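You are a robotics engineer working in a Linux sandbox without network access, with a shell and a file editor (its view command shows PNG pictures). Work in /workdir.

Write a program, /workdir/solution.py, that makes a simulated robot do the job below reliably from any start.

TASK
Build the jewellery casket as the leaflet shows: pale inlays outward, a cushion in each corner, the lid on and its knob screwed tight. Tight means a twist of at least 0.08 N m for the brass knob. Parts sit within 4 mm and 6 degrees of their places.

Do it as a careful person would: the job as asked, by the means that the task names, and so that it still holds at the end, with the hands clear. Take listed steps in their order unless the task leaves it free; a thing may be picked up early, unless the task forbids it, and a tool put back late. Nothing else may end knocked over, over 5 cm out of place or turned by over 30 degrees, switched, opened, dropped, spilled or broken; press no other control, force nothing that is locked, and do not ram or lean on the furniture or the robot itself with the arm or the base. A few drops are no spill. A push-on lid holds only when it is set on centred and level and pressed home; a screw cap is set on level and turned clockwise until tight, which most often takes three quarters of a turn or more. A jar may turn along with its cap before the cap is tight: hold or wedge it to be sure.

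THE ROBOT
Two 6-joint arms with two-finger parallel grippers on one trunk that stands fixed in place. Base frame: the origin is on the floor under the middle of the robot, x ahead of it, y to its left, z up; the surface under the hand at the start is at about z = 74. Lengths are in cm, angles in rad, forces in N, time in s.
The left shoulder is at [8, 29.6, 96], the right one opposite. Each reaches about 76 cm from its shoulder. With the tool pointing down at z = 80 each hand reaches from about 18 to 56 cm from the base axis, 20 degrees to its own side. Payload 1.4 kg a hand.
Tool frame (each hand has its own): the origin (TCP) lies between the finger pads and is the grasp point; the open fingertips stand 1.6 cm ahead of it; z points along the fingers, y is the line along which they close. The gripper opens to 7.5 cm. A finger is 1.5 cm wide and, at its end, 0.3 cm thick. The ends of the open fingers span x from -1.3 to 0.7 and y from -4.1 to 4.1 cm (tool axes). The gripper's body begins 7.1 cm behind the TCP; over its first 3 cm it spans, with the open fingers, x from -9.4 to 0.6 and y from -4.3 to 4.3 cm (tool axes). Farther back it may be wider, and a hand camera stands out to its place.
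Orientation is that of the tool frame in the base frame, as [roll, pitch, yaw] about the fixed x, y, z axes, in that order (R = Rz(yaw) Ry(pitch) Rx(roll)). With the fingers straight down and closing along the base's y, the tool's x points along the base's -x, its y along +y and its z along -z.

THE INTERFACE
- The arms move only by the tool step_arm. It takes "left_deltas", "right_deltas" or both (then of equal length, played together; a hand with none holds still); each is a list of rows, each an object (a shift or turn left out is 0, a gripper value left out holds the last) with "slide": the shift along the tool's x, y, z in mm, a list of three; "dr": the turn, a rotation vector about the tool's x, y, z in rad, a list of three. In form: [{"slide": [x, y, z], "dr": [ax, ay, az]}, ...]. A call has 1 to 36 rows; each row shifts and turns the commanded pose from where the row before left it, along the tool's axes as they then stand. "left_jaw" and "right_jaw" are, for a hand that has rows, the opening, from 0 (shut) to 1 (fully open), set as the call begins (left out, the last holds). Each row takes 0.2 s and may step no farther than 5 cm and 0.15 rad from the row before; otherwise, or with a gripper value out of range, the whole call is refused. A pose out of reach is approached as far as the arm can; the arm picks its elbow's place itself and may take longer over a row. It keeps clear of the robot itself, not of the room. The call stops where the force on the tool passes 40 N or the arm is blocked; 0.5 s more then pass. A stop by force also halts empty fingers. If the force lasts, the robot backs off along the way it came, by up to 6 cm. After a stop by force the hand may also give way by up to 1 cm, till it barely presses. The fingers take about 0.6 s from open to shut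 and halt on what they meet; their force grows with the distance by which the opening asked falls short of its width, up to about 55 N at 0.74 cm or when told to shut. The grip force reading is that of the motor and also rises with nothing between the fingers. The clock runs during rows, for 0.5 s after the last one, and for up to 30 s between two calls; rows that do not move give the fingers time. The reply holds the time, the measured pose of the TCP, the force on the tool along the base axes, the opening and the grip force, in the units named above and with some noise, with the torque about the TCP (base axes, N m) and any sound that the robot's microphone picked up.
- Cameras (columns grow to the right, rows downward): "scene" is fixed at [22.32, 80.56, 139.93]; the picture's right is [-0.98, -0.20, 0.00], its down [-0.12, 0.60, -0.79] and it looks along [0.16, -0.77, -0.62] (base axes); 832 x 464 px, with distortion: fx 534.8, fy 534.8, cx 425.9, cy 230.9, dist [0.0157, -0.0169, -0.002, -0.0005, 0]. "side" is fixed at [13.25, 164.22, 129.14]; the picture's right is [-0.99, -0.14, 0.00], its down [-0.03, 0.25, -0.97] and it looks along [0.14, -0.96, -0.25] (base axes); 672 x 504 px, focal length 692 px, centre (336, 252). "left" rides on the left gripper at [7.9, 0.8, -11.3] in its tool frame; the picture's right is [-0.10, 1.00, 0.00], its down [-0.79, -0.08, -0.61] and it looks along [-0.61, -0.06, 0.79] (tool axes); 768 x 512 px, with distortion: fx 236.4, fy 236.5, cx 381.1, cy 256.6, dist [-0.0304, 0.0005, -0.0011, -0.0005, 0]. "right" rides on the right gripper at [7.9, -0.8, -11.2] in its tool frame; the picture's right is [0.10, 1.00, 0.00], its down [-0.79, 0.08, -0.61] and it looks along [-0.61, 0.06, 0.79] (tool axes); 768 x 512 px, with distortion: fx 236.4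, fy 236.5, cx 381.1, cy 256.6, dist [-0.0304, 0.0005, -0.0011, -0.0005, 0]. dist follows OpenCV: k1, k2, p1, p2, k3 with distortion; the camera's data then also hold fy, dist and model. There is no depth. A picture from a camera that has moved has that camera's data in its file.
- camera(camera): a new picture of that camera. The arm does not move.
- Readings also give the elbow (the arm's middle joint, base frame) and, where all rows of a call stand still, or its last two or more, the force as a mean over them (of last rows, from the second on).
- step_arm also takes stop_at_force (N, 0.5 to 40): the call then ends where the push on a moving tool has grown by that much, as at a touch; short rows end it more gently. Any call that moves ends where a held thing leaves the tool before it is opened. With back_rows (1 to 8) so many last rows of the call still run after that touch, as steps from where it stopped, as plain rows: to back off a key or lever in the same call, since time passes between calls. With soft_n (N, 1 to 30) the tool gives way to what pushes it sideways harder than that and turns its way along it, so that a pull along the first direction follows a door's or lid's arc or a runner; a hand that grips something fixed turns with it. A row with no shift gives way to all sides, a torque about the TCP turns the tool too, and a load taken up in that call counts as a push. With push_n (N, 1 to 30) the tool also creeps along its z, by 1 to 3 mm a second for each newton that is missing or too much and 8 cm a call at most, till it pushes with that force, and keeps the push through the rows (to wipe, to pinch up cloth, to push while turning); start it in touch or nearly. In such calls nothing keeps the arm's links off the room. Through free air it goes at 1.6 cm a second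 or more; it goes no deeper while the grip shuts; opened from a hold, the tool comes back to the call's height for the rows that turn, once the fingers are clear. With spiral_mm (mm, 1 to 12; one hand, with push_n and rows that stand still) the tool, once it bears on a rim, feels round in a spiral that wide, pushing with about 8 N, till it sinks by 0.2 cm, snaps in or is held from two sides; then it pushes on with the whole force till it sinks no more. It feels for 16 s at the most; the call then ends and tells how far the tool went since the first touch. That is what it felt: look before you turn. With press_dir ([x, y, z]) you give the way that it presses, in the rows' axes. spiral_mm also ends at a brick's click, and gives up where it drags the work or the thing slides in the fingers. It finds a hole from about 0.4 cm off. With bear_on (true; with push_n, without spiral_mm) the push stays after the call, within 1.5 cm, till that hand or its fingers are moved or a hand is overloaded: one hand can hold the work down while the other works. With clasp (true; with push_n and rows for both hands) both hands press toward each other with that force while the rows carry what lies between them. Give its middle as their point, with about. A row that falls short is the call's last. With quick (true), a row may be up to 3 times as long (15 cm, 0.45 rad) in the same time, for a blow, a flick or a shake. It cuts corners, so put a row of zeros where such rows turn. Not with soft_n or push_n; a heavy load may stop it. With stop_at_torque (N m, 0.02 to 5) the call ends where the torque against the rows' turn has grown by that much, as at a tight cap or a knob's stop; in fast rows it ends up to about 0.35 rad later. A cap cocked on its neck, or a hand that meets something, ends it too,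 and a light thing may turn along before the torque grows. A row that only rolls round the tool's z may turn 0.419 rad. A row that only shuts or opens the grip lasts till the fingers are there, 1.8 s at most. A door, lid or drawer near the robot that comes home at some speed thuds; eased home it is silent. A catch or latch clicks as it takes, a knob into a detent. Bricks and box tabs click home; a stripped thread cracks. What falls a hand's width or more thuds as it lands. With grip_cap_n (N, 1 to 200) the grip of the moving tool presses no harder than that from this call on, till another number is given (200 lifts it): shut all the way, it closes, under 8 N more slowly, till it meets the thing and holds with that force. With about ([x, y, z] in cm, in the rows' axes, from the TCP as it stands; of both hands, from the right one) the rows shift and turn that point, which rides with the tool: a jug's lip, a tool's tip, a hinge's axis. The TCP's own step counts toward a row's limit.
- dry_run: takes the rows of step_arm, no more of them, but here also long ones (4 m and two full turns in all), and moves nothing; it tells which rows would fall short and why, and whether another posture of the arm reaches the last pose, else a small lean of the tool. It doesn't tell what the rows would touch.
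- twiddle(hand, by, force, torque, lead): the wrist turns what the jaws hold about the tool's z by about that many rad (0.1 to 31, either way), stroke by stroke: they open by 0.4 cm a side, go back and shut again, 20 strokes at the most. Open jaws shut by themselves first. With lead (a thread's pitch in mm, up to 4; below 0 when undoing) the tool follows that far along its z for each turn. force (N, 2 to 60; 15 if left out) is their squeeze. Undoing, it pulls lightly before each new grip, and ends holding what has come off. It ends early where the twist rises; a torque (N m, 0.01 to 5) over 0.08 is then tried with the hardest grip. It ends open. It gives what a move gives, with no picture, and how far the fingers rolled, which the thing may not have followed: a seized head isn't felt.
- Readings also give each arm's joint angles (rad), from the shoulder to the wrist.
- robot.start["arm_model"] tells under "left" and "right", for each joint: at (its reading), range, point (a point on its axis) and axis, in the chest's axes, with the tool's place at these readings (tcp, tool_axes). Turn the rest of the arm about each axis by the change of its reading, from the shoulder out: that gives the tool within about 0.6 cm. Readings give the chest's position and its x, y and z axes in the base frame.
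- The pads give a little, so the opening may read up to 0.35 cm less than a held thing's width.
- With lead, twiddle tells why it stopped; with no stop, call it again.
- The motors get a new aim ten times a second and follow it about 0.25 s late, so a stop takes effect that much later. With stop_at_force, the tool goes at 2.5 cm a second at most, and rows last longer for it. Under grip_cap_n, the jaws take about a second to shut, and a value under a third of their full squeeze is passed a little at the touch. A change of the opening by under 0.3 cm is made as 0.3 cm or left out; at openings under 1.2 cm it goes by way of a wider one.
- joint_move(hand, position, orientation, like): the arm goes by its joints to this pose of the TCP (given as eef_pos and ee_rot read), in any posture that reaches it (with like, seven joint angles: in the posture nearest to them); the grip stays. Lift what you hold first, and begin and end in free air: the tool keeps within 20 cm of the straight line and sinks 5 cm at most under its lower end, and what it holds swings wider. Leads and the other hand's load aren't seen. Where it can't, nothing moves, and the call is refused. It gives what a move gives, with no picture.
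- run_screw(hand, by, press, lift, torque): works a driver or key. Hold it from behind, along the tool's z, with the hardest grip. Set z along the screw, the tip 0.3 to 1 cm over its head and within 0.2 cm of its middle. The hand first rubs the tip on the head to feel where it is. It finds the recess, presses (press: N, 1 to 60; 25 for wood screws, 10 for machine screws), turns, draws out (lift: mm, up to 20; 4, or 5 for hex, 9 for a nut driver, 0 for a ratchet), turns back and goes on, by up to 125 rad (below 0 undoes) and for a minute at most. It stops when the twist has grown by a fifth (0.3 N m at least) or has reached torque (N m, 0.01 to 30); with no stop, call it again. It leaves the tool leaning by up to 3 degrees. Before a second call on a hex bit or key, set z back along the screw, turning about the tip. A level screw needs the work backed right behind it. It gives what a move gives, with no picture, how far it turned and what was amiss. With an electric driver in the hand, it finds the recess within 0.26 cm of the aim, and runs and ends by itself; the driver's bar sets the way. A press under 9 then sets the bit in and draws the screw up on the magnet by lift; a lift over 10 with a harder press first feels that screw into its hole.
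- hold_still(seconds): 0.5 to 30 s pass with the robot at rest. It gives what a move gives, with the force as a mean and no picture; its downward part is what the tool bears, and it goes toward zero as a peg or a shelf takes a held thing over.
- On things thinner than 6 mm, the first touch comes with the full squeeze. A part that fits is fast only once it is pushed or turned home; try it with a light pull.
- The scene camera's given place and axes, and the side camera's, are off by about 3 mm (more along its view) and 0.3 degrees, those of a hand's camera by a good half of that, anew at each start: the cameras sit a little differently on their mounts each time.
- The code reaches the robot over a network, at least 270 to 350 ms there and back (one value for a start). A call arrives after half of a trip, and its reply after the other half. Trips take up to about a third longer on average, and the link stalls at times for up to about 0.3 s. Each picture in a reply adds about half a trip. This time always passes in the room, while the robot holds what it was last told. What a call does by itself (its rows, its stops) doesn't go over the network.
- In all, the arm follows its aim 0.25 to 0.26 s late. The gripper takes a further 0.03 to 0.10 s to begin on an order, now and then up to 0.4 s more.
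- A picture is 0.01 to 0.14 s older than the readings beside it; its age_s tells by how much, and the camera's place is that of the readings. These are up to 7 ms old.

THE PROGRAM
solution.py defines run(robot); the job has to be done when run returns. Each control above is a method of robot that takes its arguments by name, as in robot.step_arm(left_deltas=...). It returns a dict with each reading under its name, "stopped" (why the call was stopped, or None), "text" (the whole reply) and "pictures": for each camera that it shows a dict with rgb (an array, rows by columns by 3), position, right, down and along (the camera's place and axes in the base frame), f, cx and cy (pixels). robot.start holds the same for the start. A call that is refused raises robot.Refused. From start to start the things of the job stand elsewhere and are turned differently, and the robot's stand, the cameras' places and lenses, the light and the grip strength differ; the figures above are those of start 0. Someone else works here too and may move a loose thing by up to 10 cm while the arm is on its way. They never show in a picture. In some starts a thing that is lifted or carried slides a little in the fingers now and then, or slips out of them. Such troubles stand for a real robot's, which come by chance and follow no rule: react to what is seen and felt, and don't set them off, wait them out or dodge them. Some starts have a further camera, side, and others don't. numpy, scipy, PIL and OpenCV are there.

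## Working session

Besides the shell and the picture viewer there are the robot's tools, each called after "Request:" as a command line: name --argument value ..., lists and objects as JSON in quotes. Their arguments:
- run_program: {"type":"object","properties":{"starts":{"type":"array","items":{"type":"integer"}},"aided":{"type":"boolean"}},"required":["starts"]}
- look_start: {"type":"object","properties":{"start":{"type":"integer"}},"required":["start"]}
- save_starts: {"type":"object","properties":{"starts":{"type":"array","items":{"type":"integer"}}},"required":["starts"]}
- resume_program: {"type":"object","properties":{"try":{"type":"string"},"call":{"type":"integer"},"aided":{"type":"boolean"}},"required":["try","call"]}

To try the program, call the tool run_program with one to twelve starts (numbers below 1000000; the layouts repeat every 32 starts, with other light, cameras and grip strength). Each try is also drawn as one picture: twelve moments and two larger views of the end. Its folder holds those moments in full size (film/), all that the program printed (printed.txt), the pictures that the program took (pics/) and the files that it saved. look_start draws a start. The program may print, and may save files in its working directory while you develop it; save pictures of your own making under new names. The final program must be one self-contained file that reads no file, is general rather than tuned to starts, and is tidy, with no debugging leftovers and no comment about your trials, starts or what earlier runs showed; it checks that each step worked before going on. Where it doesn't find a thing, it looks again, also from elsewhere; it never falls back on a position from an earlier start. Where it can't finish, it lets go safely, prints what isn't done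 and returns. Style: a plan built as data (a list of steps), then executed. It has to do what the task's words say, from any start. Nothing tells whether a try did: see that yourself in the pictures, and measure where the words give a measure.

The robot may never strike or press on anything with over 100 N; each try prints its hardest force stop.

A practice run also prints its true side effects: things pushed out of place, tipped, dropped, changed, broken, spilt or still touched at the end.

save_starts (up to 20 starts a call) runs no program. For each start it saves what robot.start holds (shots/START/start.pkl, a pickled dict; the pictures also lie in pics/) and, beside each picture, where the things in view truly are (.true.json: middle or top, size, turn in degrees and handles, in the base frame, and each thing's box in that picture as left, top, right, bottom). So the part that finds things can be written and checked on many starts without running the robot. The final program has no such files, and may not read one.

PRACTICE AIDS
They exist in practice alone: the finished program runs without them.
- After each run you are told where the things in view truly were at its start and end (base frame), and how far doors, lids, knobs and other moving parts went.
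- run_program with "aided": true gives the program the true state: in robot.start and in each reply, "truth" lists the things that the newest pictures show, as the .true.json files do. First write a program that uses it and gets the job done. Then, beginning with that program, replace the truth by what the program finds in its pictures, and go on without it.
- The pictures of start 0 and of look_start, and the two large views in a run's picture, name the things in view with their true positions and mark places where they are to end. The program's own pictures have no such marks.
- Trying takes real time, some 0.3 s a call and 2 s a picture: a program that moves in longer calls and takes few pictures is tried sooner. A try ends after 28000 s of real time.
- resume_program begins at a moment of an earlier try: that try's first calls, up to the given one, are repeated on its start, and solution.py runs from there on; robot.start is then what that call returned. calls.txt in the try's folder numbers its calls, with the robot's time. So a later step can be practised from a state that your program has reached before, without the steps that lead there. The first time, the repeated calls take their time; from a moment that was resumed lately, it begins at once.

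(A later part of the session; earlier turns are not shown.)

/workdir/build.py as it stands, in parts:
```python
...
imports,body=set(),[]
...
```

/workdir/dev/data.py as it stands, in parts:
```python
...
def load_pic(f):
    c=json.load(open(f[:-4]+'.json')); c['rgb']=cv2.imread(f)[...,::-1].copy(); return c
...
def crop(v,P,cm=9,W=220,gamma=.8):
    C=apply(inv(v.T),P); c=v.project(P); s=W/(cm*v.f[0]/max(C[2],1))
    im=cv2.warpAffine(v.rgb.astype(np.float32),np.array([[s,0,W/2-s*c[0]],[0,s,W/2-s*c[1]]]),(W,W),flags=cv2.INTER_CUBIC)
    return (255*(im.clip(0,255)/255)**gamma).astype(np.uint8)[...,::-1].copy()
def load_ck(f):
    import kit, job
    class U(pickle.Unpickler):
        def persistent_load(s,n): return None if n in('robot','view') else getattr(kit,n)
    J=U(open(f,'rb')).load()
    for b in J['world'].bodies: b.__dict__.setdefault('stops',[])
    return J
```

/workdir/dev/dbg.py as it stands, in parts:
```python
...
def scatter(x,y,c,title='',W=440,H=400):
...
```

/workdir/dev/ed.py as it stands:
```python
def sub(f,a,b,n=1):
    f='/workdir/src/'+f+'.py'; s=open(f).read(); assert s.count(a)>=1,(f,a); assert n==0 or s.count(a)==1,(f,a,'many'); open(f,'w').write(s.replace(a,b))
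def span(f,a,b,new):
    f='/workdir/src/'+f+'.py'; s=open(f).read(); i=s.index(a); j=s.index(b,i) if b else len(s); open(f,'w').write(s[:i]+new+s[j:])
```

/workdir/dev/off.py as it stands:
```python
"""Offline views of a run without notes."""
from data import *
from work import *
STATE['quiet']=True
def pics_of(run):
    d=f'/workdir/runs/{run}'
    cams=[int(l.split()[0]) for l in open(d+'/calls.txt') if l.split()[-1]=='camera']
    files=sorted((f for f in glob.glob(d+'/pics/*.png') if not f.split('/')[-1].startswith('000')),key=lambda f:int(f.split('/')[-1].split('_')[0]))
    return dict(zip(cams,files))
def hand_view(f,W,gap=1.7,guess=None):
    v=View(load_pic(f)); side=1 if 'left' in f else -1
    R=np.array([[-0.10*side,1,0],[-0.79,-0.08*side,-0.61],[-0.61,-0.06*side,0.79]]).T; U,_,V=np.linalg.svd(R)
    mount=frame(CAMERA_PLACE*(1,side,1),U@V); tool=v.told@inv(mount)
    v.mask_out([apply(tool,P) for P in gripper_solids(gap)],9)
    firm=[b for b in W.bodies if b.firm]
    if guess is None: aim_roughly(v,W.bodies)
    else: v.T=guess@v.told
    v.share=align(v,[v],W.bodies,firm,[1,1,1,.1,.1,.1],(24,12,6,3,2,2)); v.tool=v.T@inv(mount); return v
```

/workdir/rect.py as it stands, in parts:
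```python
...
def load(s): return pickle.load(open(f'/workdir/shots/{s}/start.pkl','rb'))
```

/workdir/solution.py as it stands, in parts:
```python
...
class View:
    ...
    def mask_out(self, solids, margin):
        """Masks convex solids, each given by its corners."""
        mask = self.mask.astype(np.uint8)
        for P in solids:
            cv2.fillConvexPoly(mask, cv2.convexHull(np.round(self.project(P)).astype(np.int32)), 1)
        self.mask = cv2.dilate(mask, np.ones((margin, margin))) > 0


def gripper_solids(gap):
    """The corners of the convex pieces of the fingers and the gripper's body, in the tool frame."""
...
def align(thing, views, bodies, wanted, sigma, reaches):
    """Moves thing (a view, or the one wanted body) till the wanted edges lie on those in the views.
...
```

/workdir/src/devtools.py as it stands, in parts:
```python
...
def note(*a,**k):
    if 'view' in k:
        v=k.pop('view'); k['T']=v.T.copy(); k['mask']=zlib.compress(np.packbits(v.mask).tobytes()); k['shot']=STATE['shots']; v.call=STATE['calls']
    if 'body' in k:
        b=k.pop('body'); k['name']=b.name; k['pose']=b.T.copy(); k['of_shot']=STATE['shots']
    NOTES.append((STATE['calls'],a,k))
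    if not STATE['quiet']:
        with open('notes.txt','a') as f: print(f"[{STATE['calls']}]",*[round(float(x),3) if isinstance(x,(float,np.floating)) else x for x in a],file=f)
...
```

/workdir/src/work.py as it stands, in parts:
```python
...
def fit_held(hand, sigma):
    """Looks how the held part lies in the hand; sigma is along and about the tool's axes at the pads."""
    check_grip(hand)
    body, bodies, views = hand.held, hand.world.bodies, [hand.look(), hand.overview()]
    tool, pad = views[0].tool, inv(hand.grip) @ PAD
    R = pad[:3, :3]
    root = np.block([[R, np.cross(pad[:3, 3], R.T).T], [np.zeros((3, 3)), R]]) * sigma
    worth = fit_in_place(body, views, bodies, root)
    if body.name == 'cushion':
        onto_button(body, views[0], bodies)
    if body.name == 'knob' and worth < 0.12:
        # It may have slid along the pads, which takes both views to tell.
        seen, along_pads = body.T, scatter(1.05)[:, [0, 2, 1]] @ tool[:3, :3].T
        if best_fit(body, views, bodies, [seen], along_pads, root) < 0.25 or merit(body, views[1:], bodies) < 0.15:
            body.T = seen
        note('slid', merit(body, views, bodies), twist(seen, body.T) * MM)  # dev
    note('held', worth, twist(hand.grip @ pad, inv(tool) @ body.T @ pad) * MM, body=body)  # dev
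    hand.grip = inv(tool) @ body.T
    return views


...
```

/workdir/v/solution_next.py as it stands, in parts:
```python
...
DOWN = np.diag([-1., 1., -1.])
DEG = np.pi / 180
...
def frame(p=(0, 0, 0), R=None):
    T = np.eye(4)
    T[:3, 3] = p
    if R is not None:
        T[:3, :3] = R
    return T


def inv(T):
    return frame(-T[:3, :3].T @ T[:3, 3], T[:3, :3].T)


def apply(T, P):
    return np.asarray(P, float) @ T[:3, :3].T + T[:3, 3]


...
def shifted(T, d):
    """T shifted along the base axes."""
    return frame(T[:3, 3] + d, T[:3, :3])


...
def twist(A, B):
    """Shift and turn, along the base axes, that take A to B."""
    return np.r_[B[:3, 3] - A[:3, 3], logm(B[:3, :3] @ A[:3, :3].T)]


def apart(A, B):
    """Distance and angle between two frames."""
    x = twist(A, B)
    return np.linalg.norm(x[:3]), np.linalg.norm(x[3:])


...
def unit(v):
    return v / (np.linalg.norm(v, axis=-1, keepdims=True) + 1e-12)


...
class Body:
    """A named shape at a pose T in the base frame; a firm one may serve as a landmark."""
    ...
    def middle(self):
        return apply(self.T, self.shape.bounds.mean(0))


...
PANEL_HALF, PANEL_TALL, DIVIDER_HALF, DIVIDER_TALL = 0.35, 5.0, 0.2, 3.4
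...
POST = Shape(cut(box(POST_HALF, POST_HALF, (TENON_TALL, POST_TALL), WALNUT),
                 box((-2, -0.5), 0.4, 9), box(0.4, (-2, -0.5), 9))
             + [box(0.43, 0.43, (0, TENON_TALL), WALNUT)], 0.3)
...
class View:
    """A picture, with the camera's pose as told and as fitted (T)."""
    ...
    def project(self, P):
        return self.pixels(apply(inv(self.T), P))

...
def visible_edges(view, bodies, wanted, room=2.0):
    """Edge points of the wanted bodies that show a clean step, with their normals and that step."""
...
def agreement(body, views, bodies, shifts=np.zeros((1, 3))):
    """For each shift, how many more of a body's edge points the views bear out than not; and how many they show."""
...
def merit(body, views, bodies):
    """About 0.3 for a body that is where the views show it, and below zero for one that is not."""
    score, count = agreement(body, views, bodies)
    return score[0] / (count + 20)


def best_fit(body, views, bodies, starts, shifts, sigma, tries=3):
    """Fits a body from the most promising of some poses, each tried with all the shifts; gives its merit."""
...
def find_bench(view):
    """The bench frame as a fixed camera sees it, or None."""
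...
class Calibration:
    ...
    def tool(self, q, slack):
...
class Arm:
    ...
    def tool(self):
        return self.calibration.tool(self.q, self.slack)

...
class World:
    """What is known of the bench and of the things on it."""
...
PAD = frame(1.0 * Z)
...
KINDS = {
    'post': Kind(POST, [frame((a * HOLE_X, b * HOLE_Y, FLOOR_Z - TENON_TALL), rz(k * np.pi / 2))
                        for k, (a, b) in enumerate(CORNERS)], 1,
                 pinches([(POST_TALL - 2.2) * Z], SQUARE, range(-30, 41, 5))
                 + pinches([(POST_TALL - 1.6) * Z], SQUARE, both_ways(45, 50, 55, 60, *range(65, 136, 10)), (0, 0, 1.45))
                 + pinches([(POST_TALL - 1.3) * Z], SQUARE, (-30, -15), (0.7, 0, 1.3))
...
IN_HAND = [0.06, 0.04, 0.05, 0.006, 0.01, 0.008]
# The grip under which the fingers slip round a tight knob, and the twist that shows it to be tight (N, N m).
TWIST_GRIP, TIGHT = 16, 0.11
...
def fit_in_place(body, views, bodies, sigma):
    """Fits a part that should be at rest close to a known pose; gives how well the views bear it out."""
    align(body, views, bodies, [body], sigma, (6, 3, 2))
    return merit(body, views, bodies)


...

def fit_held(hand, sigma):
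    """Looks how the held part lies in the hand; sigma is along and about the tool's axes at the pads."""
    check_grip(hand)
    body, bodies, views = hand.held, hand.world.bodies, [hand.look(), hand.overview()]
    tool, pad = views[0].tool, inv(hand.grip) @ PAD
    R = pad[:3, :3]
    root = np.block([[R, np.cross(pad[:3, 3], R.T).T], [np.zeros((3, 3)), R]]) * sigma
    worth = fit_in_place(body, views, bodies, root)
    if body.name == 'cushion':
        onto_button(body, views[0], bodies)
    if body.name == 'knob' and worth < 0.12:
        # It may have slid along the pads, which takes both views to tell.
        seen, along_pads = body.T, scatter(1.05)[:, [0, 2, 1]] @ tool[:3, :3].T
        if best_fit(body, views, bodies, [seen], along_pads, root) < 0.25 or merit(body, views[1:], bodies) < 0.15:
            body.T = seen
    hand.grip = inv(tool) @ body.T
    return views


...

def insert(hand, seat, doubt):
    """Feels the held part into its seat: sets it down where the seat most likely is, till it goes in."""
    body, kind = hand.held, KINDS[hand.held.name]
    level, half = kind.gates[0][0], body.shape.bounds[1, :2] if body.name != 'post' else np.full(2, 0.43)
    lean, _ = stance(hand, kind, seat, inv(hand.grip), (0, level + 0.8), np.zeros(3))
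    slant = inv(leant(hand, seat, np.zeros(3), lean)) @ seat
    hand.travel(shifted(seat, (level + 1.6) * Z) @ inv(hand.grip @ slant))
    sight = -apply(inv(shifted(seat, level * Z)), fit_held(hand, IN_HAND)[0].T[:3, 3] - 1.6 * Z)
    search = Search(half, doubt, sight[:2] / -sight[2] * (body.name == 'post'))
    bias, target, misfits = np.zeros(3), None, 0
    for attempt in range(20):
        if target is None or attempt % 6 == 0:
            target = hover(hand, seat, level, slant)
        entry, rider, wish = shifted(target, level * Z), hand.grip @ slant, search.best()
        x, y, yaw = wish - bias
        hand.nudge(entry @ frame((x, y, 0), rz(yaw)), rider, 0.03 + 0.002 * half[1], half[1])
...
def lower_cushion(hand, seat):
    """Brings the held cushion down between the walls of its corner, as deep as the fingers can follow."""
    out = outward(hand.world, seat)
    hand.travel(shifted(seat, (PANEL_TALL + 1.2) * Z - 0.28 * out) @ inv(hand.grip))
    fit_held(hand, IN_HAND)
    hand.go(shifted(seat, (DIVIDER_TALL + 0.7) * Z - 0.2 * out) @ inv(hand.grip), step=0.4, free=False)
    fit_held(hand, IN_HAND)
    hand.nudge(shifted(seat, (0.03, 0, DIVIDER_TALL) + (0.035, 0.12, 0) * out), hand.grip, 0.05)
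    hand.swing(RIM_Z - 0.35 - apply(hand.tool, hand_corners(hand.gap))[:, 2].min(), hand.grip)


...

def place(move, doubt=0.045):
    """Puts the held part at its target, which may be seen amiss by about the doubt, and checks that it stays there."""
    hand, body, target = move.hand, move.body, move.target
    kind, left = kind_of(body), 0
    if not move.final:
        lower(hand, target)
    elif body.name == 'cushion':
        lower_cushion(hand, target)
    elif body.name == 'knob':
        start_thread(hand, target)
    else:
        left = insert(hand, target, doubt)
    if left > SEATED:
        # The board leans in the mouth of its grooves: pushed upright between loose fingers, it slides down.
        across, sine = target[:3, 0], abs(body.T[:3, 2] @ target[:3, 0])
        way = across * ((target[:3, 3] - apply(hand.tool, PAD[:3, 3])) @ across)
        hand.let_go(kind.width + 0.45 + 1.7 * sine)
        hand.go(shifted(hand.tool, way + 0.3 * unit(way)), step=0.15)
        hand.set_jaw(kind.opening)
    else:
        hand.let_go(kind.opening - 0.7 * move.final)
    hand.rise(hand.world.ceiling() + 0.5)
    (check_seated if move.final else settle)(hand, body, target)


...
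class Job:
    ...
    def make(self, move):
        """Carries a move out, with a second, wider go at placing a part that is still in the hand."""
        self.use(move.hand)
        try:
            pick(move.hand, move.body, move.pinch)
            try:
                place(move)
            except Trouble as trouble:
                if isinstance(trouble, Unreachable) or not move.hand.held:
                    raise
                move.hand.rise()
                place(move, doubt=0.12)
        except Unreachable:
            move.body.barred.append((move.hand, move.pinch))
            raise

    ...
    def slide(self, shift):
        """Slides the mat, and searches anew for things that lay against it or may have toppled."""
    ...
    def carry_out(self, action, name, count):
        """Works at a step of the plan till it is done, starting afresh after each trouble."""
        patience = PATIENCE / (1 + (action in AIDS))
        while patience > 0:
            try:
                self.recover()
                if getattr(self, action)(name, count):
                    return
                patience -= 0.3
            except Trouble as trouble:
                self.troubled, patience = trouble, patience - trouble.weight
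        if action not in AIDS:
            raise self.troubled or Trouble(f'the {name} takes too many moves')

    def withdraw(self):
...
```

View /workdir/v/a.png

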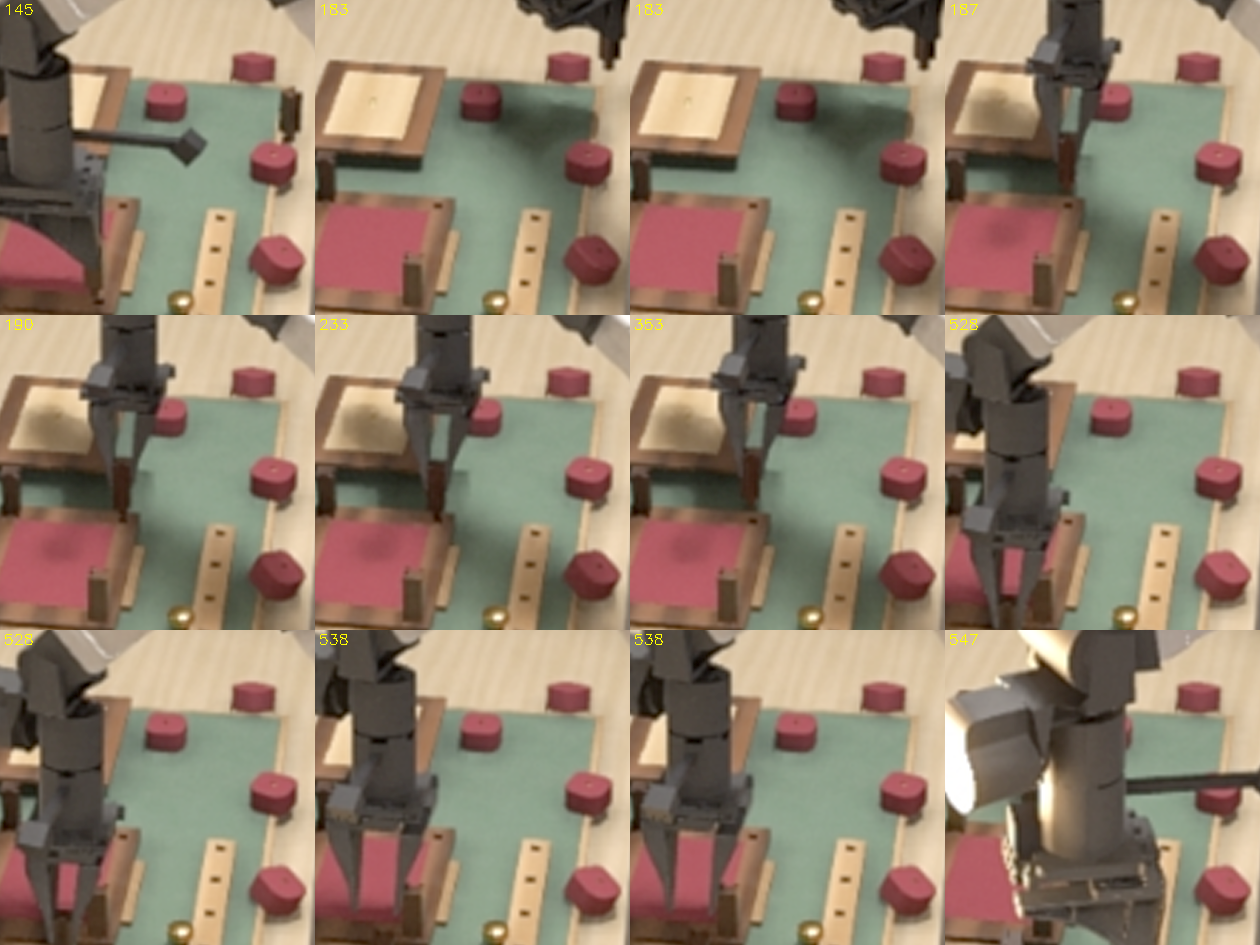

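```bash
cd /workdir/dev && cat dbg.py | head -30; cat > p7008.py <<'E'
from off import *
run='050_start7008'; P=pics_of(run)
S=find_bench(View(load_pic(P[1]))); W=World(S)
for k in (0,1,3): s=KINDS['post'].seats[k]; b=Body('post',POST,S@s); b.seat=b.T; W.bodies.append(b)
seat=S@KINDS['post'].seats[2]; tiles=[]
for c in (186,189,195,200,207,300,398,497):
    v=hand_view(P[c],W,1.75); out=[]
    best=None
    for dz in (-0.4,0,0.4,0.8,1.4,2.2):
      for rx_ in (-0.12,0,0.12):
        b=Body('post',POST,shifted(seat,(1.25+dz)*Z)@frame(4.5*Z)@frame(R=Rotation.from_rotvec([rx_,0,0]).as_matrix())@frame(-4.5*Z))
        m=best_fit(b,[v],W.bodies+[b],[b.T],scatter(0.9,0.15),[.3,.3,.3,.05,.05,.03],1)
        out.append((m,b.T))
    out.sort(key=lambda o:-o[0]); print(c,v.share,'tool',Rotation.from_matrix(v.tool[:3,:3]@DOWN).as_euler('xyz')/DEG)
    for m,T in out[:3]: print('   ',round(m,3),twist(shifted(seat,1.25*Z),T)*MM,'pad',apply(inv(T),v.tool[:3,3]))
    b.T=out[0][1]; Pp,n,_=visible_edges(v,W.bodies+[b],[b]); C=seat[:3,3]+3.2*Z; im=crop(v,C,5,315); cc=v.project(C); s=315/(5*v.f[0]/apply(inv(v.T),C)[2])
    for u in (v.project(Pp)-cc)*s+157.5: cv2.circle(im,tuple(u.round().astype(int).tolist()),1,(0,255,255),-1)
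    tiles.append(im)
cv2.imwrite('/workdir/v/a.png',np.vstack([np.hstack(tiles[:4]),np.hstack(tiles[4:])]))
E
python p7008.py
```

```text
import sys; sys.path.insert(0,'/workdir/src')
from see import *
from arm import *
import pickle
np.set_printoptions(precision=3,suppress=True,linewidth=200)
def draw(view,bodies,wanted=None,s=2,mask=True,room=.3,col=(255,255,0)):
    im=cv2.resize((255*(view.rgb/255)**.65).astype(np.uint8),None,fx=s,fy=s,interpolation=cv2.INTER_CUBIC)[...,::-1].copy()
    P,_,_=visible_edges(view,bodies,wanted or bodies,room)
    for p in view.project(P): cv2.circle(im,tuple(np.round(((p+.5)*s-.5)*16).astype(int)),11,col,-1,cv2.LINE_AA,4)
    if mask:
        cs,_=cv2.findContours(cv2.resize(view.mask.astype(np.uint8),None,fx=s,fy=s,interpolation=cv2.INTER_NEAREST),cv2.RETR_LIST,cv2.CHAIN_APPROX_NONE); cv2.drawContours(im,cs,-1,(0,0,255),1)
    return im
def zoom(view,bodies,wanted,P,w=120,W=480,**k):
    s=max(1,round(W/w)); im=draw(view,bodies,wanted,s,**k); c=(view.project(np.array(P,float))+.5)*s
    return cv2.warpAffine(im,np.array([[1,0,W/2-int(c[0])],[0,1,W/2-int(c[1])]],float),(W,W))
def tile(ims,cols,out='/workdir/v/a.png'):
    ims=list(ims)+[ims[0]*0]*(-len(ims)%cols)
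    cv2.imwrite(out,np.vstack([np.hstack(ims[i:i+cols]) for i in range(0,len(ims),cols)]))
def kit_bodies(bx,by):
    S=frame((bx,by,0))
    return [Body('bench',BENCH,S)]+[Body(f'r{k}',s,S@frame((RACK_X-k*RACK_PITCH,RACK_Y,MAT_Z))) for k,s in enumerate(RACKED)]+[Body('lid',LID,S@frame(LID_REST))]
def scatter(x,y,c,title='',W=440,H=400):
    im=np.full((H,W,3),255,np.uint8); x,y,c=map(np.array,(x,y,c)); fx=lambda v:(35+(v-x.min())/np.ptp(x)*(W-45)); fy=lambda v:(H-22-(v-y.min())/np.ptp(y)*(H-45))
    for v,f,hor in((x,fx,0),(y,fy,1)):
        st=10**np.floor(np.log10(np.ptp(v)/3)); st*=1 if np.ptp(v)/st<9 else 2 if np.ptp(v)/st<18 else 5
        for t in np.arange(np.ceil(v.min()/st)*st,v.max(),st):
            p=int(f(t)); cv2.line(im,(0,p) if hor else (p,0),(W,p) if hor else (p,H),(220,220,220)); cv2.putText(im,'%g'%round(t,4),(0,p) if hor else (p-8,H-5),0,.38,(0,0,0))
    col=cv2.applyColorMap((255*(c-c.min())/(np.ptp(c)+1e-9)).astype(np.uint8)[None],cv2.COLORMAP_JET)[0]
    for a,b,k in zip(x,y,col): cv2.circle(im,(int(fx(a)),int(fy(b))),2,k.tolist(),-1)
    cv2.putText(im,title+' c %.3g..%.3g'%(c.min(),c.max()),(5,12),0,.42,(0,0,0)); return im
186 (np.float64(0.8386167146974063), np.int64(291)) tool [ -0.116   9.161 -90.015]
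    0.23 [-1.191 -8.346  8.079  0.75   0.929 -0.322] pad [ 0.042 -0.705  6.011]
    0.204 [-0.394 -5.985 14.697 -0.126  0.276 -0.335] pad [ 0.048 -0.378  5.359]
    0.191 [-1.346 -8.913  4.476  1.874  1.001 -0.332] pad [ 0.042 -0.891  6.355]
189 (np.float64(0.8571428571428571), np.int64(306)) tool [ -0.491   9.922 -90.131]
    0.268 [-0.518 -5.582  0.34   1.242  0.793 -0.203] pad [ 0.046 -0.512  5.643]
    0.245 [ 0.139 -4.403  4.627  0.411  0.246 -0.072] pad [ 0.054 -0.309  5.222]
    0.244 [ 0.382 -3.696  7.159 -0.125  0.114 -0.208] pad [ 0.065 -0.19   4.971]
195 (np.float64(0.8510028653295129), np.int64(297)) tool [ -0.697  10.442 -90.191]
    0.247 [-0.05  -4.754 -3.689  1.407  0.732 -0.203] pad [ 0.041 -0.457  5.524]
    0.237 [ 0.419 -3.788 -0.136  0.726  0.422 -0.18 ] pad [ 0.055 -0.29   5.175]
    0.223 [ 0.882 -2.759  3.737 -0.027  0.208 -0.173] pad [ 0.079 -0.119  4.791]
200 (np.float64(0.8434782608695652), np.int64(291)) tool [ -1.167  10.313 -90.215]
    0.233 [-0.855 -6.009 -3.479  1.29   1.051 -0.083] pad [ 0.043 -0.449  5.505]
    0.228 [-0.393 -5.046 -0.123  0.67   0.759 -0.028] pad [ 0.056 -0.289  5.175]
    0.181 [ 0.302 -3.816  4.282 -0.144  0.397  0.07 ] pad [ 0.089 -0.094  4.737]
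207 (np.float64(0.8514285714285714), np.int64(298)) tool [ -0.846  10.796 -90.275]
    0.239 [ 0.374 -3.354 -0.14   0.979  0.539 -0.284] pad [ 0.053 -0.289  5.177]
    0.229 [-0.082 -4.233 -3.582  1.681  0.855 -0.281] pad [ 0.042 -0.451  5.515]
    0.214 [ 1.035 -2.184  4.191  0.183  0.124 -0.181] pad [ 0.079 -0.099  4.748]
300 (np.float64(0.8498583569405099), np.int64(300)) tool [ -0.566  11.346 -90.641]
    0.218 [-0.416 -4.406 -3.965  1.549  0.268 -0.306] pad [ 0.035 -0.458  5.533]
    0.207 [ 0.167 -3.31   0.068  0.847  0.088 -0.125] pad [ 0.073 -0.275  5.137]
    0.194 [ 0.658 -2.339  3.991  0.093 -0.153 -0.025] pad [ 0.101 -0.109  4.748]
398 (np.float64(0.836676217765043), np.int64(292)) tool [ -0.609  11.042 -90.162]
    0.217 [ 1.472 -3.148  3.759 -0.576 -0.083 -0.125] pad [ 0.085 -0.122  4.762]
    0.213 [ 0.635 -5.066 -3.642  0.83   0.315 -0.234] pad [ 0.041 -0.441  5.495]
    0.184 [ 1.081 -4.081  0.095  0.118  0.04  -0.174] pad [ 0.057 -0.273  5.126]
497 (np.float64(0.8530259365994236), np.int64(296)) tool [ -0.584  11.133 -90.207]
    0.228 [ 0.024 -5.    -3.936  0.347  0.225 -0.303] pad [ 0.038 -0.448  5.507]
    0.22 [ 0.061 -2.723  3.854 -0.892  0.425 -0.059] pad [ 0.052 -0.113  4.733]
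    0.205 [ 0.146 -1.506  7.981 -1.507  0.458 -0.111] pad [0.059 0.049 4.318]
```

View /workdir/v/a.png

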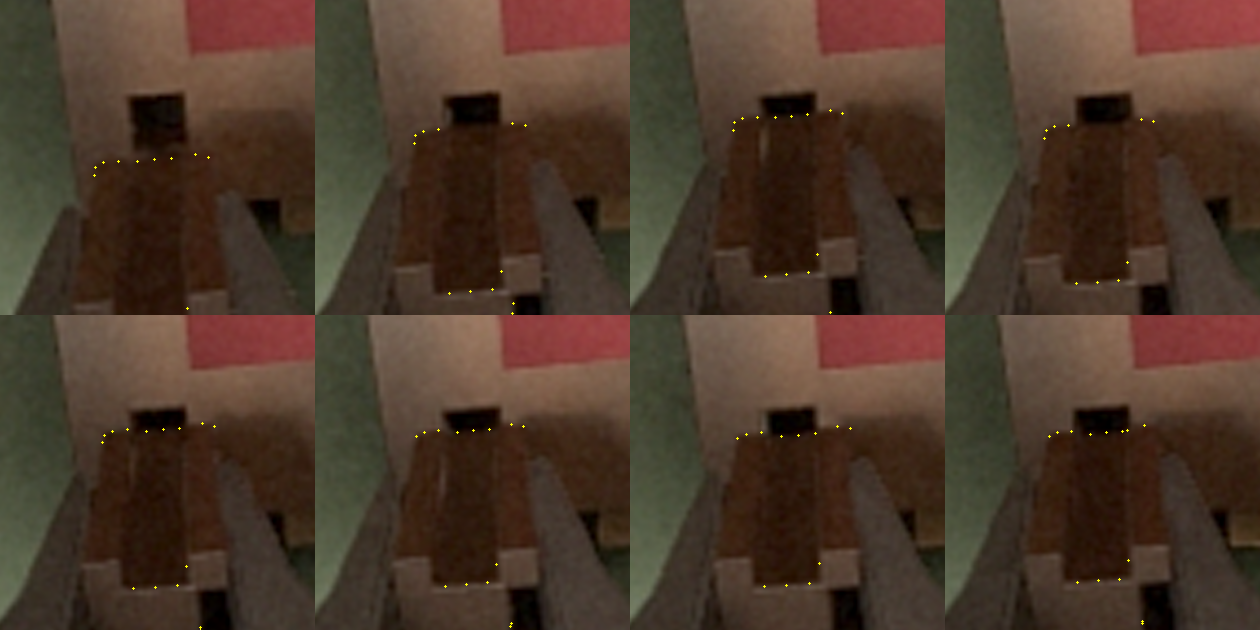

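```bash
cd /workdir/dev && cat > slide.py <<'E'
"""On logged runs: at each look at a held post, would a search across the line of sight move it? And does it find a planted offset?"""
from off import *
import sys
def across_search(b,views,bodies,tool,root):
    sight=b.middle()-views[0].T[:3,3]; shifts=np.outer(np.arange(-0.7,0.71,0.1),unit(np.cross(sight,tool[:3,1])))
    return best_fit(b,views,bodies,[b.T],shifts,root)
def root_of(b,tool):
    pad=inv(b.T)@tool@PAD; R=pad[:3,:3]; return np.block([[R,np.cross(pad[:3,3],R.T).T],[np.zeros((3,3)),R]])*IN_HAND
if __name__=='__main__':
  run='050_start7008'; P=pics_of(run); S=find_bench(View(load_pic(P[1]))); W=World(S)
  for k in (0,1,3): s=KINDS['post'].seats[k]; b=Body('post',POST,S@s); b.seat=b.T; W.bodies.append(b)
  seat=S@KINDS['post'].seats[2]
  for c,z in ((186,1.6),(189,.5),(232,.5),(352,1.6),(355,.5),(521,.5)):
    c=min((k for k in P if 'left' in P[k]),key=lambda k:abs(k-c)); v=hand_view(P[c],W,1.75)
    T=v.tool@PAD; b=Body('post',POST,frame(T[:3,3]-4.05*Z,seat[:3,:3])); B=W.bodies+[b]; root=root_of(b,v.tool); T0=b.T
    for _ in range(3): m0=fit_in_place(b,[v],B,root)
    T1=b.T; m1=across_search(b,[v],B,v.tool,root); print(c,round(m0,3),twist(seat,T1)*MM,'->',round(m1,3),twist(T1,b.T)*MM)
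  rng=np.random.default_rng(0)
  for run in sorted(d for d in os.listdir('/workdir/runs') if d[:3]=='039'):
    L=pickle.load(open(f'/workdir/runs/{run}/log.pkl','rb')); files=sorted(glob.glob(f'/workdir/runs/{run}/pics/*.png'),key=lambda f:int(os.path.basename(f).split('_')[0])); files=[f for f in files if not os.path.basename(f).startswith('000')]
    cks=sorted(glob.glob(f'/workdir/runs/{run}/ck*.pkl')); shots={k['shot']:k for c,a,k in L['notes'] if 'shot' in k}; N=L['notes']; out=[]
    for i,(c,a,k) in enumerate(N):
        if a[0]=='held' and k['name']=='post' and any(n[1][0]=='aim' or n[1][0]=='nudged' for n in N[i+1:i+14]) and any(n[1][0]=='insert' for n in N[max(i-12,0):i]):
            J=load_ck([f for f in cks if int(f[-8:-4])<=c][-1]); W=J['world']; views=[]
            for s in (k['of_shot']-1,k['of_shot']):
                v=View(load_pic(files[s-1])); v.T=shots[s]['T']; v.mask=np.unpackbits(np.frombuffer(zlib.decompress(shots[s]['mask']),np.uint8))[:v.h*v.w].reshape(v.h,v.w)>0; views.append(v)
            h=[h for h in J['hands'] if h.side in files[k['of_shot']-2]][0]; tool=views[0].T@inv(h.mount)
            b=Body('post',POST,k['pose']); B=[x for x in W.bodies if x.name!='post' or x.seat is not None]+[b]; root=root_of(b,tool); m0=merit(b,views,B); m1=across_search(b,views,B,tool,root); d=apart(b.T,k['pose'])[0]
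            sight=b.middle()-views[0].T[:3,3]; u=unit(np.cross(sight,tool[:3,1])); b.T=shifted(k['pose'],rng.choice([-.42,.42])*u)
            for _ in range(3): m2=fit_in_place(b,views,B,root)
            e2=(b.T-k['pose'])[:3,3]@u; m3=across_search(b,views,B,tool,root); e3=(b.T-k['pose'])[:3,3]@u
            print(run[9:],c,f'as is {m0:.2f} -> {m1:.2f} moved {10*d:.1f} | planted {m2:.2f} err {10*e2:.1f} -> {m3:.2f} err {10*e3:.1f}')
E
python slide.py
```

```text
186 -0.093 [-0.196 -0.732 30.425 -0.06   0.126 -0.003] -> 0.19 [ 0.008 -2.814  1.149  0.029  0.004 -0.009]
189 -0.157 [ 0.002  0.067 18.987 -0.02   0.08  -0.019] -> 0.236 [ 0.269 -3.584  1.36  -0.164  0.042  0.001]
232 -0.189 [ 0.639 -0.972 14.759  0.029  0.055 -0.005] -> 0.196 [ 0.078 -3.508  1.361 -0.021  0.01   0.003]
352 -0.06 [ 0.458  1.095 30.801 -0.084  0.123 -0.023] -> 0.223 [-0.001 -3.462  1.334 -0.185  0.014 -0.029]
355 -0.11 [ 2.377 -1.901 20.879 -0.16   0.115 -0.017] -> 0.212 [-0.013 -3.501  1.354 -0.228  0.01  -0.019]
521 -0.148 [ 0.433 -0.748 13.307  0.019  0.14  -0.025] -> 0.2 [ 0.01  -3.535  1.315 -0.166  0.01  -0.023]
4997 58 as is 0.34 -> 0.34 moved 0.0 | planted 0.06 err 4.2 -> 0.33 err -0.1
4997 114 as is 0.35 -> 0.33 moved 1.0 | planted 0.13 err 4.1 -> 0.35 err -0.2
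4997 151 as is 0.17 -> 0.17 moved 0.1 | planted -0.03 err 4.1 -> 0.17 err 1.1
4997 203 as is 0.30 -> 0.30 moved 0.0 | planted 0.07 err -4.1 -> 0.29 err -0.0
4998 235 as is 0.31 -> 0.30 moved 0.2 | planted 0.15 err -4.0 -> 0.31 err -0.0
4998 280 as is 0.09 -> 0.12 moved 0.9 | planted 0.12 err -3.3 -> 0.09 err -2.2
4998 437 as is 0.26 -> 0.27 moved 0.8 | planted 0.19 err -3.3 -> 0.24 err 0.3
5007 94 as is 0.26 -> 0.26 moved 0.1 | planted 0.04 err -3.9 -> 0.25 err -0.2
5007 144 as is 0.34 -> 0.34 moved 0.0 | planted 0.24 err -3.8 -> 0.34 err 0.1
5007 188 as is 0.38 -> 0.38 moved 0.0 | planted 0.18 err 4.1 -> 0.38 err -0.3
5007 232 as is 0.29 -> 0.29 moved 0.3 | planted 0.17 err 3.9 -> 0.29 err 0.0
5008 56 as is 0.37 -> 0.37 moved 0.0 | planted 0.11 err 4.1 -> 0.36 err 1.1
5008 173 as is 0.31 -> 0.30 moved 0.1 | planted 0.18 err 4.1 -> 0.31 err 0.4
5008 220 as is 0.21 -> 0.25 moved 0.9 | planted -0.06 err 4.2 -> 0.21 err -0.3
5008 272 as is 0.28 -> 0.29 moved 0.1 | planted 0.07 err 4.1 -> 0.29 err 0.0
5010 58 as is 0.31 -> 0.31 moved 0.0 | planted 0.16 err 4.1 -> 0.31 err 0.2
5010 104 as is 0.35 -> 0.35 moved 0.2 | planted 0.17 err 4.0 -> 0.35 err 0.0
5010 144 as is 0.24 -> 0.23 moved 0.1 | planted 0.01 err 4.0 -> 0.23 err 0.0
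5010 196 as is -0.01 -> 0.06 moved 3.8 | planted -0.15 err 4.2 -> 0.04 err -0.4
5012 58 as is 0.36 -> 0.36 moved 0.1 | planted 0.15 err 3.6 -> 0.36 err -0.3
5012 101 as is 0.34 -> 0.34 moved 0.0 | planted 0.21 err -3.6 -> 0.35 err -0.2
5012 149 as is 0.26 -> 0.30 moved 0.6 | planted 0.21 err 3.9 -> 0.30 err -0.6
5012 386 as is 0.40 -> 0.40 moved 0.0 | planted 0.22 err 4.0 -> 0.40 err -0.0
5014 60 as is 0.19 -> 0.19 moved 0.0 | planted 0.05 err -4.1 -> 0.19 err 0.8
5014 157 as is 0.12 -> 0.19 moved 0.9 | planted 0.13 err -3.8 -> 0.21 err -1.5
5014 203 as is 0.27 -> 0.28 moved 0.1 | planted 0.04 err 4.1 -> 0.29 err 0.1
5014 248 as is 0.12 -> 0.19 moved 0.5 | planted 0.04 err 3.9 -> 0.18 err -0.5
5016 58 as is -0.05 -> -0.01 moved 0.8 | planted -0.02 err -4.1 -> 0.02 err -1.1
5016 131 as is 0.26 -> 0.32 moved 1.5 | planted 0.05 err 4.1 -> 0.32 err -1.5
5016 178 as is 0.11 -> 0.11 moved 1.9 | planted -0.00 err 3.9 -> 0.13 err 0.3
5016 476 as is 0.10 -> 0.09 moved 0.2 | planted -0.17 err 4.4 -> 0.09 err 0.2
5020 60 as is 0.39 -> 0.39 moved 0.1 | planted 0.17 err -4.0 -> 0.39 err 0.0
5020 113 as is 0.26 -> 0.26 moved 0.1 | planted 0.13 err -3.8 -> 0.26 err 0.0
5020 194 as is 0.11 -> 0.10 moved 0.1 | planted -0.03 err 4.0 -> 0.10 err 0.0
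5020 247 as is 0.25 -> 0.29 moved 0.4 | planted 0.19 err -3.1 -> 0.20 err -2.0
5021 86 as is 0.28 -> 0.25 moved 0.1 | planted 0.09 err 4.3 -> 0.28 err -0.0
5021 130 as is 0.35 -> 0.36 moved 0.0 | planted 0.17 err -4.1 -> 0.36 err 0.0
5021 187 as is 0.14 -> 0.16 moved 0.9 | planted 0.12 err -4.0 -> 0.18 err -0.9
5021 267 as is 0.25 -> 0.29 moved 0.9 | planted 0.14 err -4.1 -> 0.29 err -0.9
```

```bash
cd /workdir/dev && cat > slide2.py <<'E'
from slide import *
rng=np.random.default_rng(0); rows=[]
for run in sorted(d for d in os.listdir('/workdir/runs') if d[:3]=='039'):
    L=pickle.load(open(f'/workdir/runs/{run}/log.pkl','rb')); files=sorted(glob.glob(f'/workdir/runs/{run}/pics/*.png'),key=lambda f:int(os.path.basename(f).split('_')[0])); files=[f for f in files if not os.path.basename(f).startswith('000')]
    cks=sorted(glob.glob(f'/workdir/runs/{run}/ck*.pkl')); shots={k['shot']:k for c,a,k in L['notes'] if 'shot' in k}; N=L['notes']
    for i,(c,a,k) in enumerate(N):
        if a[0]=='held' and k['name'] not in('cushion','knob') and any(n[1][0]=='aim' or n[1][0]=='nudged' for n in N[i+1:i+14]) and any(n[1][0]=='insert' for n in N[max(i-12,0):i]):
            J=load_ck([f for f in cks if int(f[-8:-4])<=c][-1]); W=J['world']; views=[]
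            for s in (k['of_shot']-1,k['of_shot']):
                v=View(load_pic(files[s-1])); v.T=shots[s]['T']; v.mask=np.unpackbits(np.frombuffer(zlib.decompress(shots[s]['mask']),np.uint8))[:v.h*v.w].reshape(v.h,v.w)>0; views.append(v)
            h=[h for h in J['hands'] if h.side in files[k['of_shot']-2]][0]; tool=views[0].T@inv(h.mount)
            b=Body(k['name'],KINDS[k['name']].shape,k['pose']); B=[x for x in W.bodies if x.name!=k['name'] or x.seat is not None]+[b]; root=root_of(b,tool)
            res=[]
            for off in (0,-.42,.42,.25*rng.choice([-1,1])):
                sight=b.middle()-views[0].T[:3,3]; u=unit(np.cross(sight,tool[:3,1])); b.T=shifted(k['pose'],off*u)
                for _ in range(2*(off!=0)): fit_in_place(b,views,B,root)
                m2=merit(b,views,B); s2=agreement(b,views,B)[0][0]; e2=(b.T-k['pose'])[:3,3]@u; m3=across_search(b,views,B,tool,root); e3=(b.T-k['pose'])[:3,3]@u; res.append((m2,10*e2,m3,10*e3,s2,agreement(b,views,B)[0][0]))
            rows.append((run,c,k['name'],np.array(res)))
pickle.dump(rows,open('../v/slide.pkl','wb'))
E
time python slide2.py; python - <<'E'
import pickle,numpy as np
np.set_printoptions(precision=2,suppress=True,linewidth=200)
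rows=pickle.load(open('/workdir/v/slide.pkl','rb'))
for n in ('post','long panel','short panel','long divider','cross divider','lid','lid with knob'):
    A=np.array([r[3] for r in rows if r[2]==n])
    if not len(A): continue
    a=A[:,0]; p=A[:,1:].reshape(-1,6); stuck=np.abs(p[:,1])>1.5
    print(n,len(A),'merit',np.percentile(a[:,0],(5,50,95)),'| as is, moved>1.2mm: gains',(a[:,2]-a[:,0])[np.abs(a[:,3])>1.2],(a[:,5]-a[:,4])[np.abs(a[:,3])>1.2])
    if stuck.any(): print('    planted stuck',stuck.mean().round(2),'merit',np.percentile(p[stuck,0],(5,50,95)),'found',(np.abs(p[stuck,3])<1.2).mean().round(2),'gain',np.percentile((p[:,2]-p[:,0])[stuck],(10,25,50,90)),np.percentile((p[:,5]-p[:,4])[stuck],(10,25,50,90)))
E
```

```text
post 39 merit [0.08 0.26 0.38] | as is, moved>1.2mm: gains [ 0.07  0.06 -0.01] [ 4.67  5.79 -0.2 ]
    planted stuck 0.99 merit [-0.03  0.13  0.23] found 0.84 gain [0.03 0.09 0.14 0.23] [ 1.32  5.24  9.08 15.38]
long panel 20 merit [0.13 0.25 0.38] | as is, moved>1.2mm: gains [ 0.02  0.01 -0.  ] [2.85 0.81 2.62]
    planted stuck 0.97 merit [-0.01  0.21  0.33] found 0.66 gain [-0.    0.03  0.06  0.17] [ 0.09  3.04  6.36 15.01]
short panel 20 merit [0.13 0.29 0.34] | as is, moved>1.2mm: gains [0.06 0.01] [6.04 0.72]
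    planted stuck 0.9 merit [0.08 0.23 0.29] found 0.8 gain [-0.    0.03  0.05  0.11] [ 0.15  3.09  5.24 10.38]
long divider 10 merit [0.21 0.28 0.41] | as is, moved>1.2mm: gains [] []
    planted stuck 1.0 merit [0.12 0.22 0.35] found 1.0 gain [0.03 0.04 0.06 0.12] [ 2.63  3.6   6.8  10.53]
cross divider 20 merit [0.19 0.28 0.34] | as is, moved>1.2mm: gains [0.1] [5.95]
    planted stuck 0.97 merit [0.11 0.22 0.29] found 0.95 gain [0.02 0.05 0.07 0.11] [0.11 2.47 3.94 7.89]
lid 10 merit [0.28 0.38 0.45] | as is, moved>1.2mm: gains [] []
    planted stuck 0.57 merit [-0.03  0.17  0.3 ] found 1.0 gain [0.08 0.16 0.2  0.31] [22.7  34.25 47.41 71.02]
real	1m43.485s
user	1m38.108s
sys	0m0.747s
```

```bash
cd /workdir && cat > dev/e_tmp.py <<'E'
from ed import *
sub('work', '''def fit_held(hand, sigma):
    """Looks how the held part lies in the hand; sigma is along and about the tool's axes at the pads."""
''', '''def fit_held(hand, sigma, margin=None):
    """Looks how the held part lies in the hand; sigma is along and about the tool's axes at the pads.

    Given a margin, it also searches along the pads, and believes a place there that fits better by so much.
    """
''')
sub('work', '''    note('held', worth,''', '''    if margin:
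        seen, across = body.T, unit(np.cross(body.middle() - views[0].T[:3, 3], tool[:3, 1]))
        if best_fit(body, views, bodies, [seen], np.outer(np.arange(-7, 8) / 10, across), root) < worth + margin:
            body.T = seen
        note('searched', merit(body, views, bodies), twist(seen, body.T) * MM)  # dev
    note('held', worth,''')
sub('work', '''def insert(hand, seat, doubt):''', '''def insert(hand, seat, doubt, margin):''')
sub('work', '''fit_held(hand, IN_HAND)[0].T[:3, 3] - 1.6 * Z)''', '''fit_held(hand, IN_HAND, margin)[0].T[:3, 3] - 1.6 * Z)''')
sub('work', '''def place(move, doubt=0.045):
    """Puts the held part at its target, which may be seen amiss by about the doubt, and checks that it stays there."""''',
'''def place(move, wariness=FIRST_GO):
    """Puts the held part at its target, and checks that it stays there."""''')
sub('work', "left = insert(hand, target, doubt)", "left = insert(hand, target, *wariness)")
sub('work', '''# The grip under which the fingers slip''', '''# In each go at a seat: how far it may be seen amiss, and how much better a part must fit to count as slid in the fingers.
FIRST_GO, SECOND_GO = (0.045, 0.15), (0.12, 0.02)
# The grip under which the fingers slip''')
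sub('job', "place(move, doubt=0.12)", "place(move, SECOND_GO)")
sub('work', "(0.03, 0, DIVIDER_TALL) + (0.035, 0.12, 0) * out)", "(0.07, 0.12 * out[1], DIVIDER_TALL))")
sub('job', '''                self.troubled, patience = trouble, patience - trouble.weight
''', '''                self.troubled, patience = trouble, patience - trouble.weight
                if not isinstance(trouble, Replan):
                    print(f'Setback in "{action} {name}": {trouble}.')
''')
E
cd dev && python e_tmp.py && cd .. && sed -i "s/and any(n\[1\]\[0\]=='aim' or n\[1\]\[0\]=='nudged' for n in N\[i+1:i+14\]) and any(n\[1\]\[0\]=='insert' for n in N\[max(i-12,0):i\])/and N[i+1][1][0]=='insert'/; s/for off in (0,-.42,.42,.25\*rng.choice(\[-1,1\]))/for off in (0,)/; s/slide.pkl/slide1.pkl/" dev/slide2.py && cd dev && python slide2.py && python - <<'E'
import pickle,numpy as np
np.set_printoptions(precision=2,suppress=True,linewidth=200)
rows=pickle.load(open('/workdir/v/slide1.pkl','rb')); print(len(rows))
for r in sorted(rows,key=lambda r:r[3][0,0]-r[3][0,2])[:8]: print(r[0],r[1],r[2],r[3][0])
E
```

```text
120
039_start4997 484 short panel [ 0.12  0.    0.24  5.96  7.92 15.46]
039_start5007 684 cross divider [ 0.19  0.    0.31 -0.76 12.97 18.67]
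039_start5020 534 cross divider [ 0.14  0.    0.22  5.97  9.25 12.88]
039_start5014 154 post [ 0.2   0.    0.28 -1.04 10.94 15.16]
039_start5014 245 post [ 0.22  0.    0.27 -0.47 13.21 17.82]
039_start5014 372 short panel [ 0.21  0.    0.27 -0.84 16.2  21.92]
039_start5016 1202 lid [ 0.24  0.    0.28  0.66 36.45 45.14]
039_start5016 128 post [ 0.25  0.    0.29 -0.88 16.42 20.04]
```

```bash
cd /workdir && sed -i 's/FIRST_GO, SECOND_GO = (0.045, 0.15), (0.12, 0.02)/FIRST_GO, SECOND_GO = (0.045, 0.18), (0.12, 0.02)/' src/work.py && cd dev && cat > t_fh.py <<'E'
from off import *
from types import SimpleNamespace as NS
run='050_start7008'; P=pics_of(run); sv=View(load_pic(P[1])); S=find_bench(sv); W=World(S)
for k in (0,1,3): s=KINDS['post'].seats[k]; b=Body('post',POST,S@s); b.seat=b.T; W.bodies.append(b)
seat=S@KINDS['post'].seats[2]
for c,w in ((186,FIRST_GO),(352,SECOND_GO)):
    v=hand_view(P[c],W,1.75); o=View(load_pic(P[c+1])); o.mask_out([apply(v.tool,Q) for Q in gripper_solids(1.75)],3); align(o,[o],W.bodies,[x for x in W.bodies if x.firm],[1,1,1,.01,.01,.01],(10,6,3,2))
    b=Body('post',POST,frame((v.tool@PAD)[:3,3]-4.05*Z,seat[:3,:3])); T0=b.T; W.bodies.append(b)
    h=NS(held=b,world=W,look=lambda:v,overview=lambda:o,grip=inv(v.tool)@b.T,gap=1.75); fit_held(h,IN_HAND,w[1]); print(c,twist(T0,b.T)*MM,[n[1] for n in NOTES[-2:]]); W.bodies.remove(b)
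E
python t_fh.py; cd .. && python build.py && python dev/lint2.py solution.py | head -2; awk 'length>125' solution.py; diff v/solution_050.py solution.py
```

```text
186 [ 0.205 -2.946  1.186  0.04   0.076  0.013] [('searched', np.float64(0.3182074619494906), array([ 0.199, -2.862,  1.16 ,  0.059,  0.063,  0.011])), ('held', np.float64(0.09056319883036854), array([-2.747,  0.256, -1.645,  0.077,  0.04 , -0.001]))]
352 [ 0.337 -3.558  1.368 -0.187  0.055 -0.033] [('searched', np.float64(0.33958332083284665), array([ 0.128, -3.449,  1.345, -0.156,  0.006, -0.025])), ('held', np.float64(0.13169681996696264), array([-3.131,  0.382, -1.949,  0.048, -0.187,  0.041]))]
2647 lines
unused globals []
unread attrs []
1801a1802,1803
> # In each go at a seat: how far it may be seen amiss, and how much better a part must fit to count as slid in the fingers.
> FIRST_GO, SECOND_GO = (0.045, 0.18), (0.12, 0.02)
1889,1890c1891,1895
< def fit_held(hand, sigma):
<     """Looks how the held part lies in the hand; sigma is along and about the tool's axes at the pads."""
---
> def fit_held(hand, sigma, margin=None):
>     """Looks how the held part lies in the hand; sigma is along and about the tool's axes at the pads.
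> 
>     Given a margin, it also searches along the pads, and believes a place there that fits better by so much.
>     """
1903a1909,1912
>     if margin:
>         seen, across = body.T, unit(np.cross(body.middle() - views[0].T[:3, 3], tool[:3, 1]))
>         if best_fit(body, views, bodies, [seen], np.outer(np.arange(-7, 8) / 10, across), root) < worth + margin:
>             body.T = seen
2020c2029
< def insert(hand, seat, doubt):
---
> def insert(hand, seat, doubt, margin):
2027c2036
<     sight = -apply(inv(shifted(seat, level * Z)), fit_held(hand, IN_HAND)[0].T[:3, 3] - 1.6 * Z)
---
>     sight = -apply(inv(shifted(seat, level * Z)), fit_held(hand, IN_HAND, margin)[0].T[:3, 3] - 1.6 * Z)
2083c2092
<     hand.nudge(shifted(seat, (0.03, 0, DIVIDER_TALL) + (0.035, 0.12, 0) * out), hand.grip, 0.05)
---
>     hand.nudge(shifted(seat, (0.07, 0.12 * out[1], DIVIDER_TALL)), hand.grip, 0.05)
2311,2312c2320,2321
< def place(move, doubt=0.045):
<     """Puts the held part at its target, which may be seen amiss by about the doubt, and checks that it stays there."""
---
> def place(move, wariness=FIRST_GO):
>     """Puts the held part at its target, and checks that it stays there."""
2322c2331
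<         left = insert(hand, target, doubt)
---
>         left = insert(hand, target, *wariness)
2491c2500
<                 place(move, doubt=0.12)
---
>                 place(move, SECOND_GO)
2613a2623,2624
>                 if not isinstance(trouble, Replan):
>                     print(f'Setback in "{action} {name}": {trouble}.')
```

```bash
cd /workdir && cp solution.py v/solution_051.py && cp -r src v/src_bak_051
```

```text
(no output)
```

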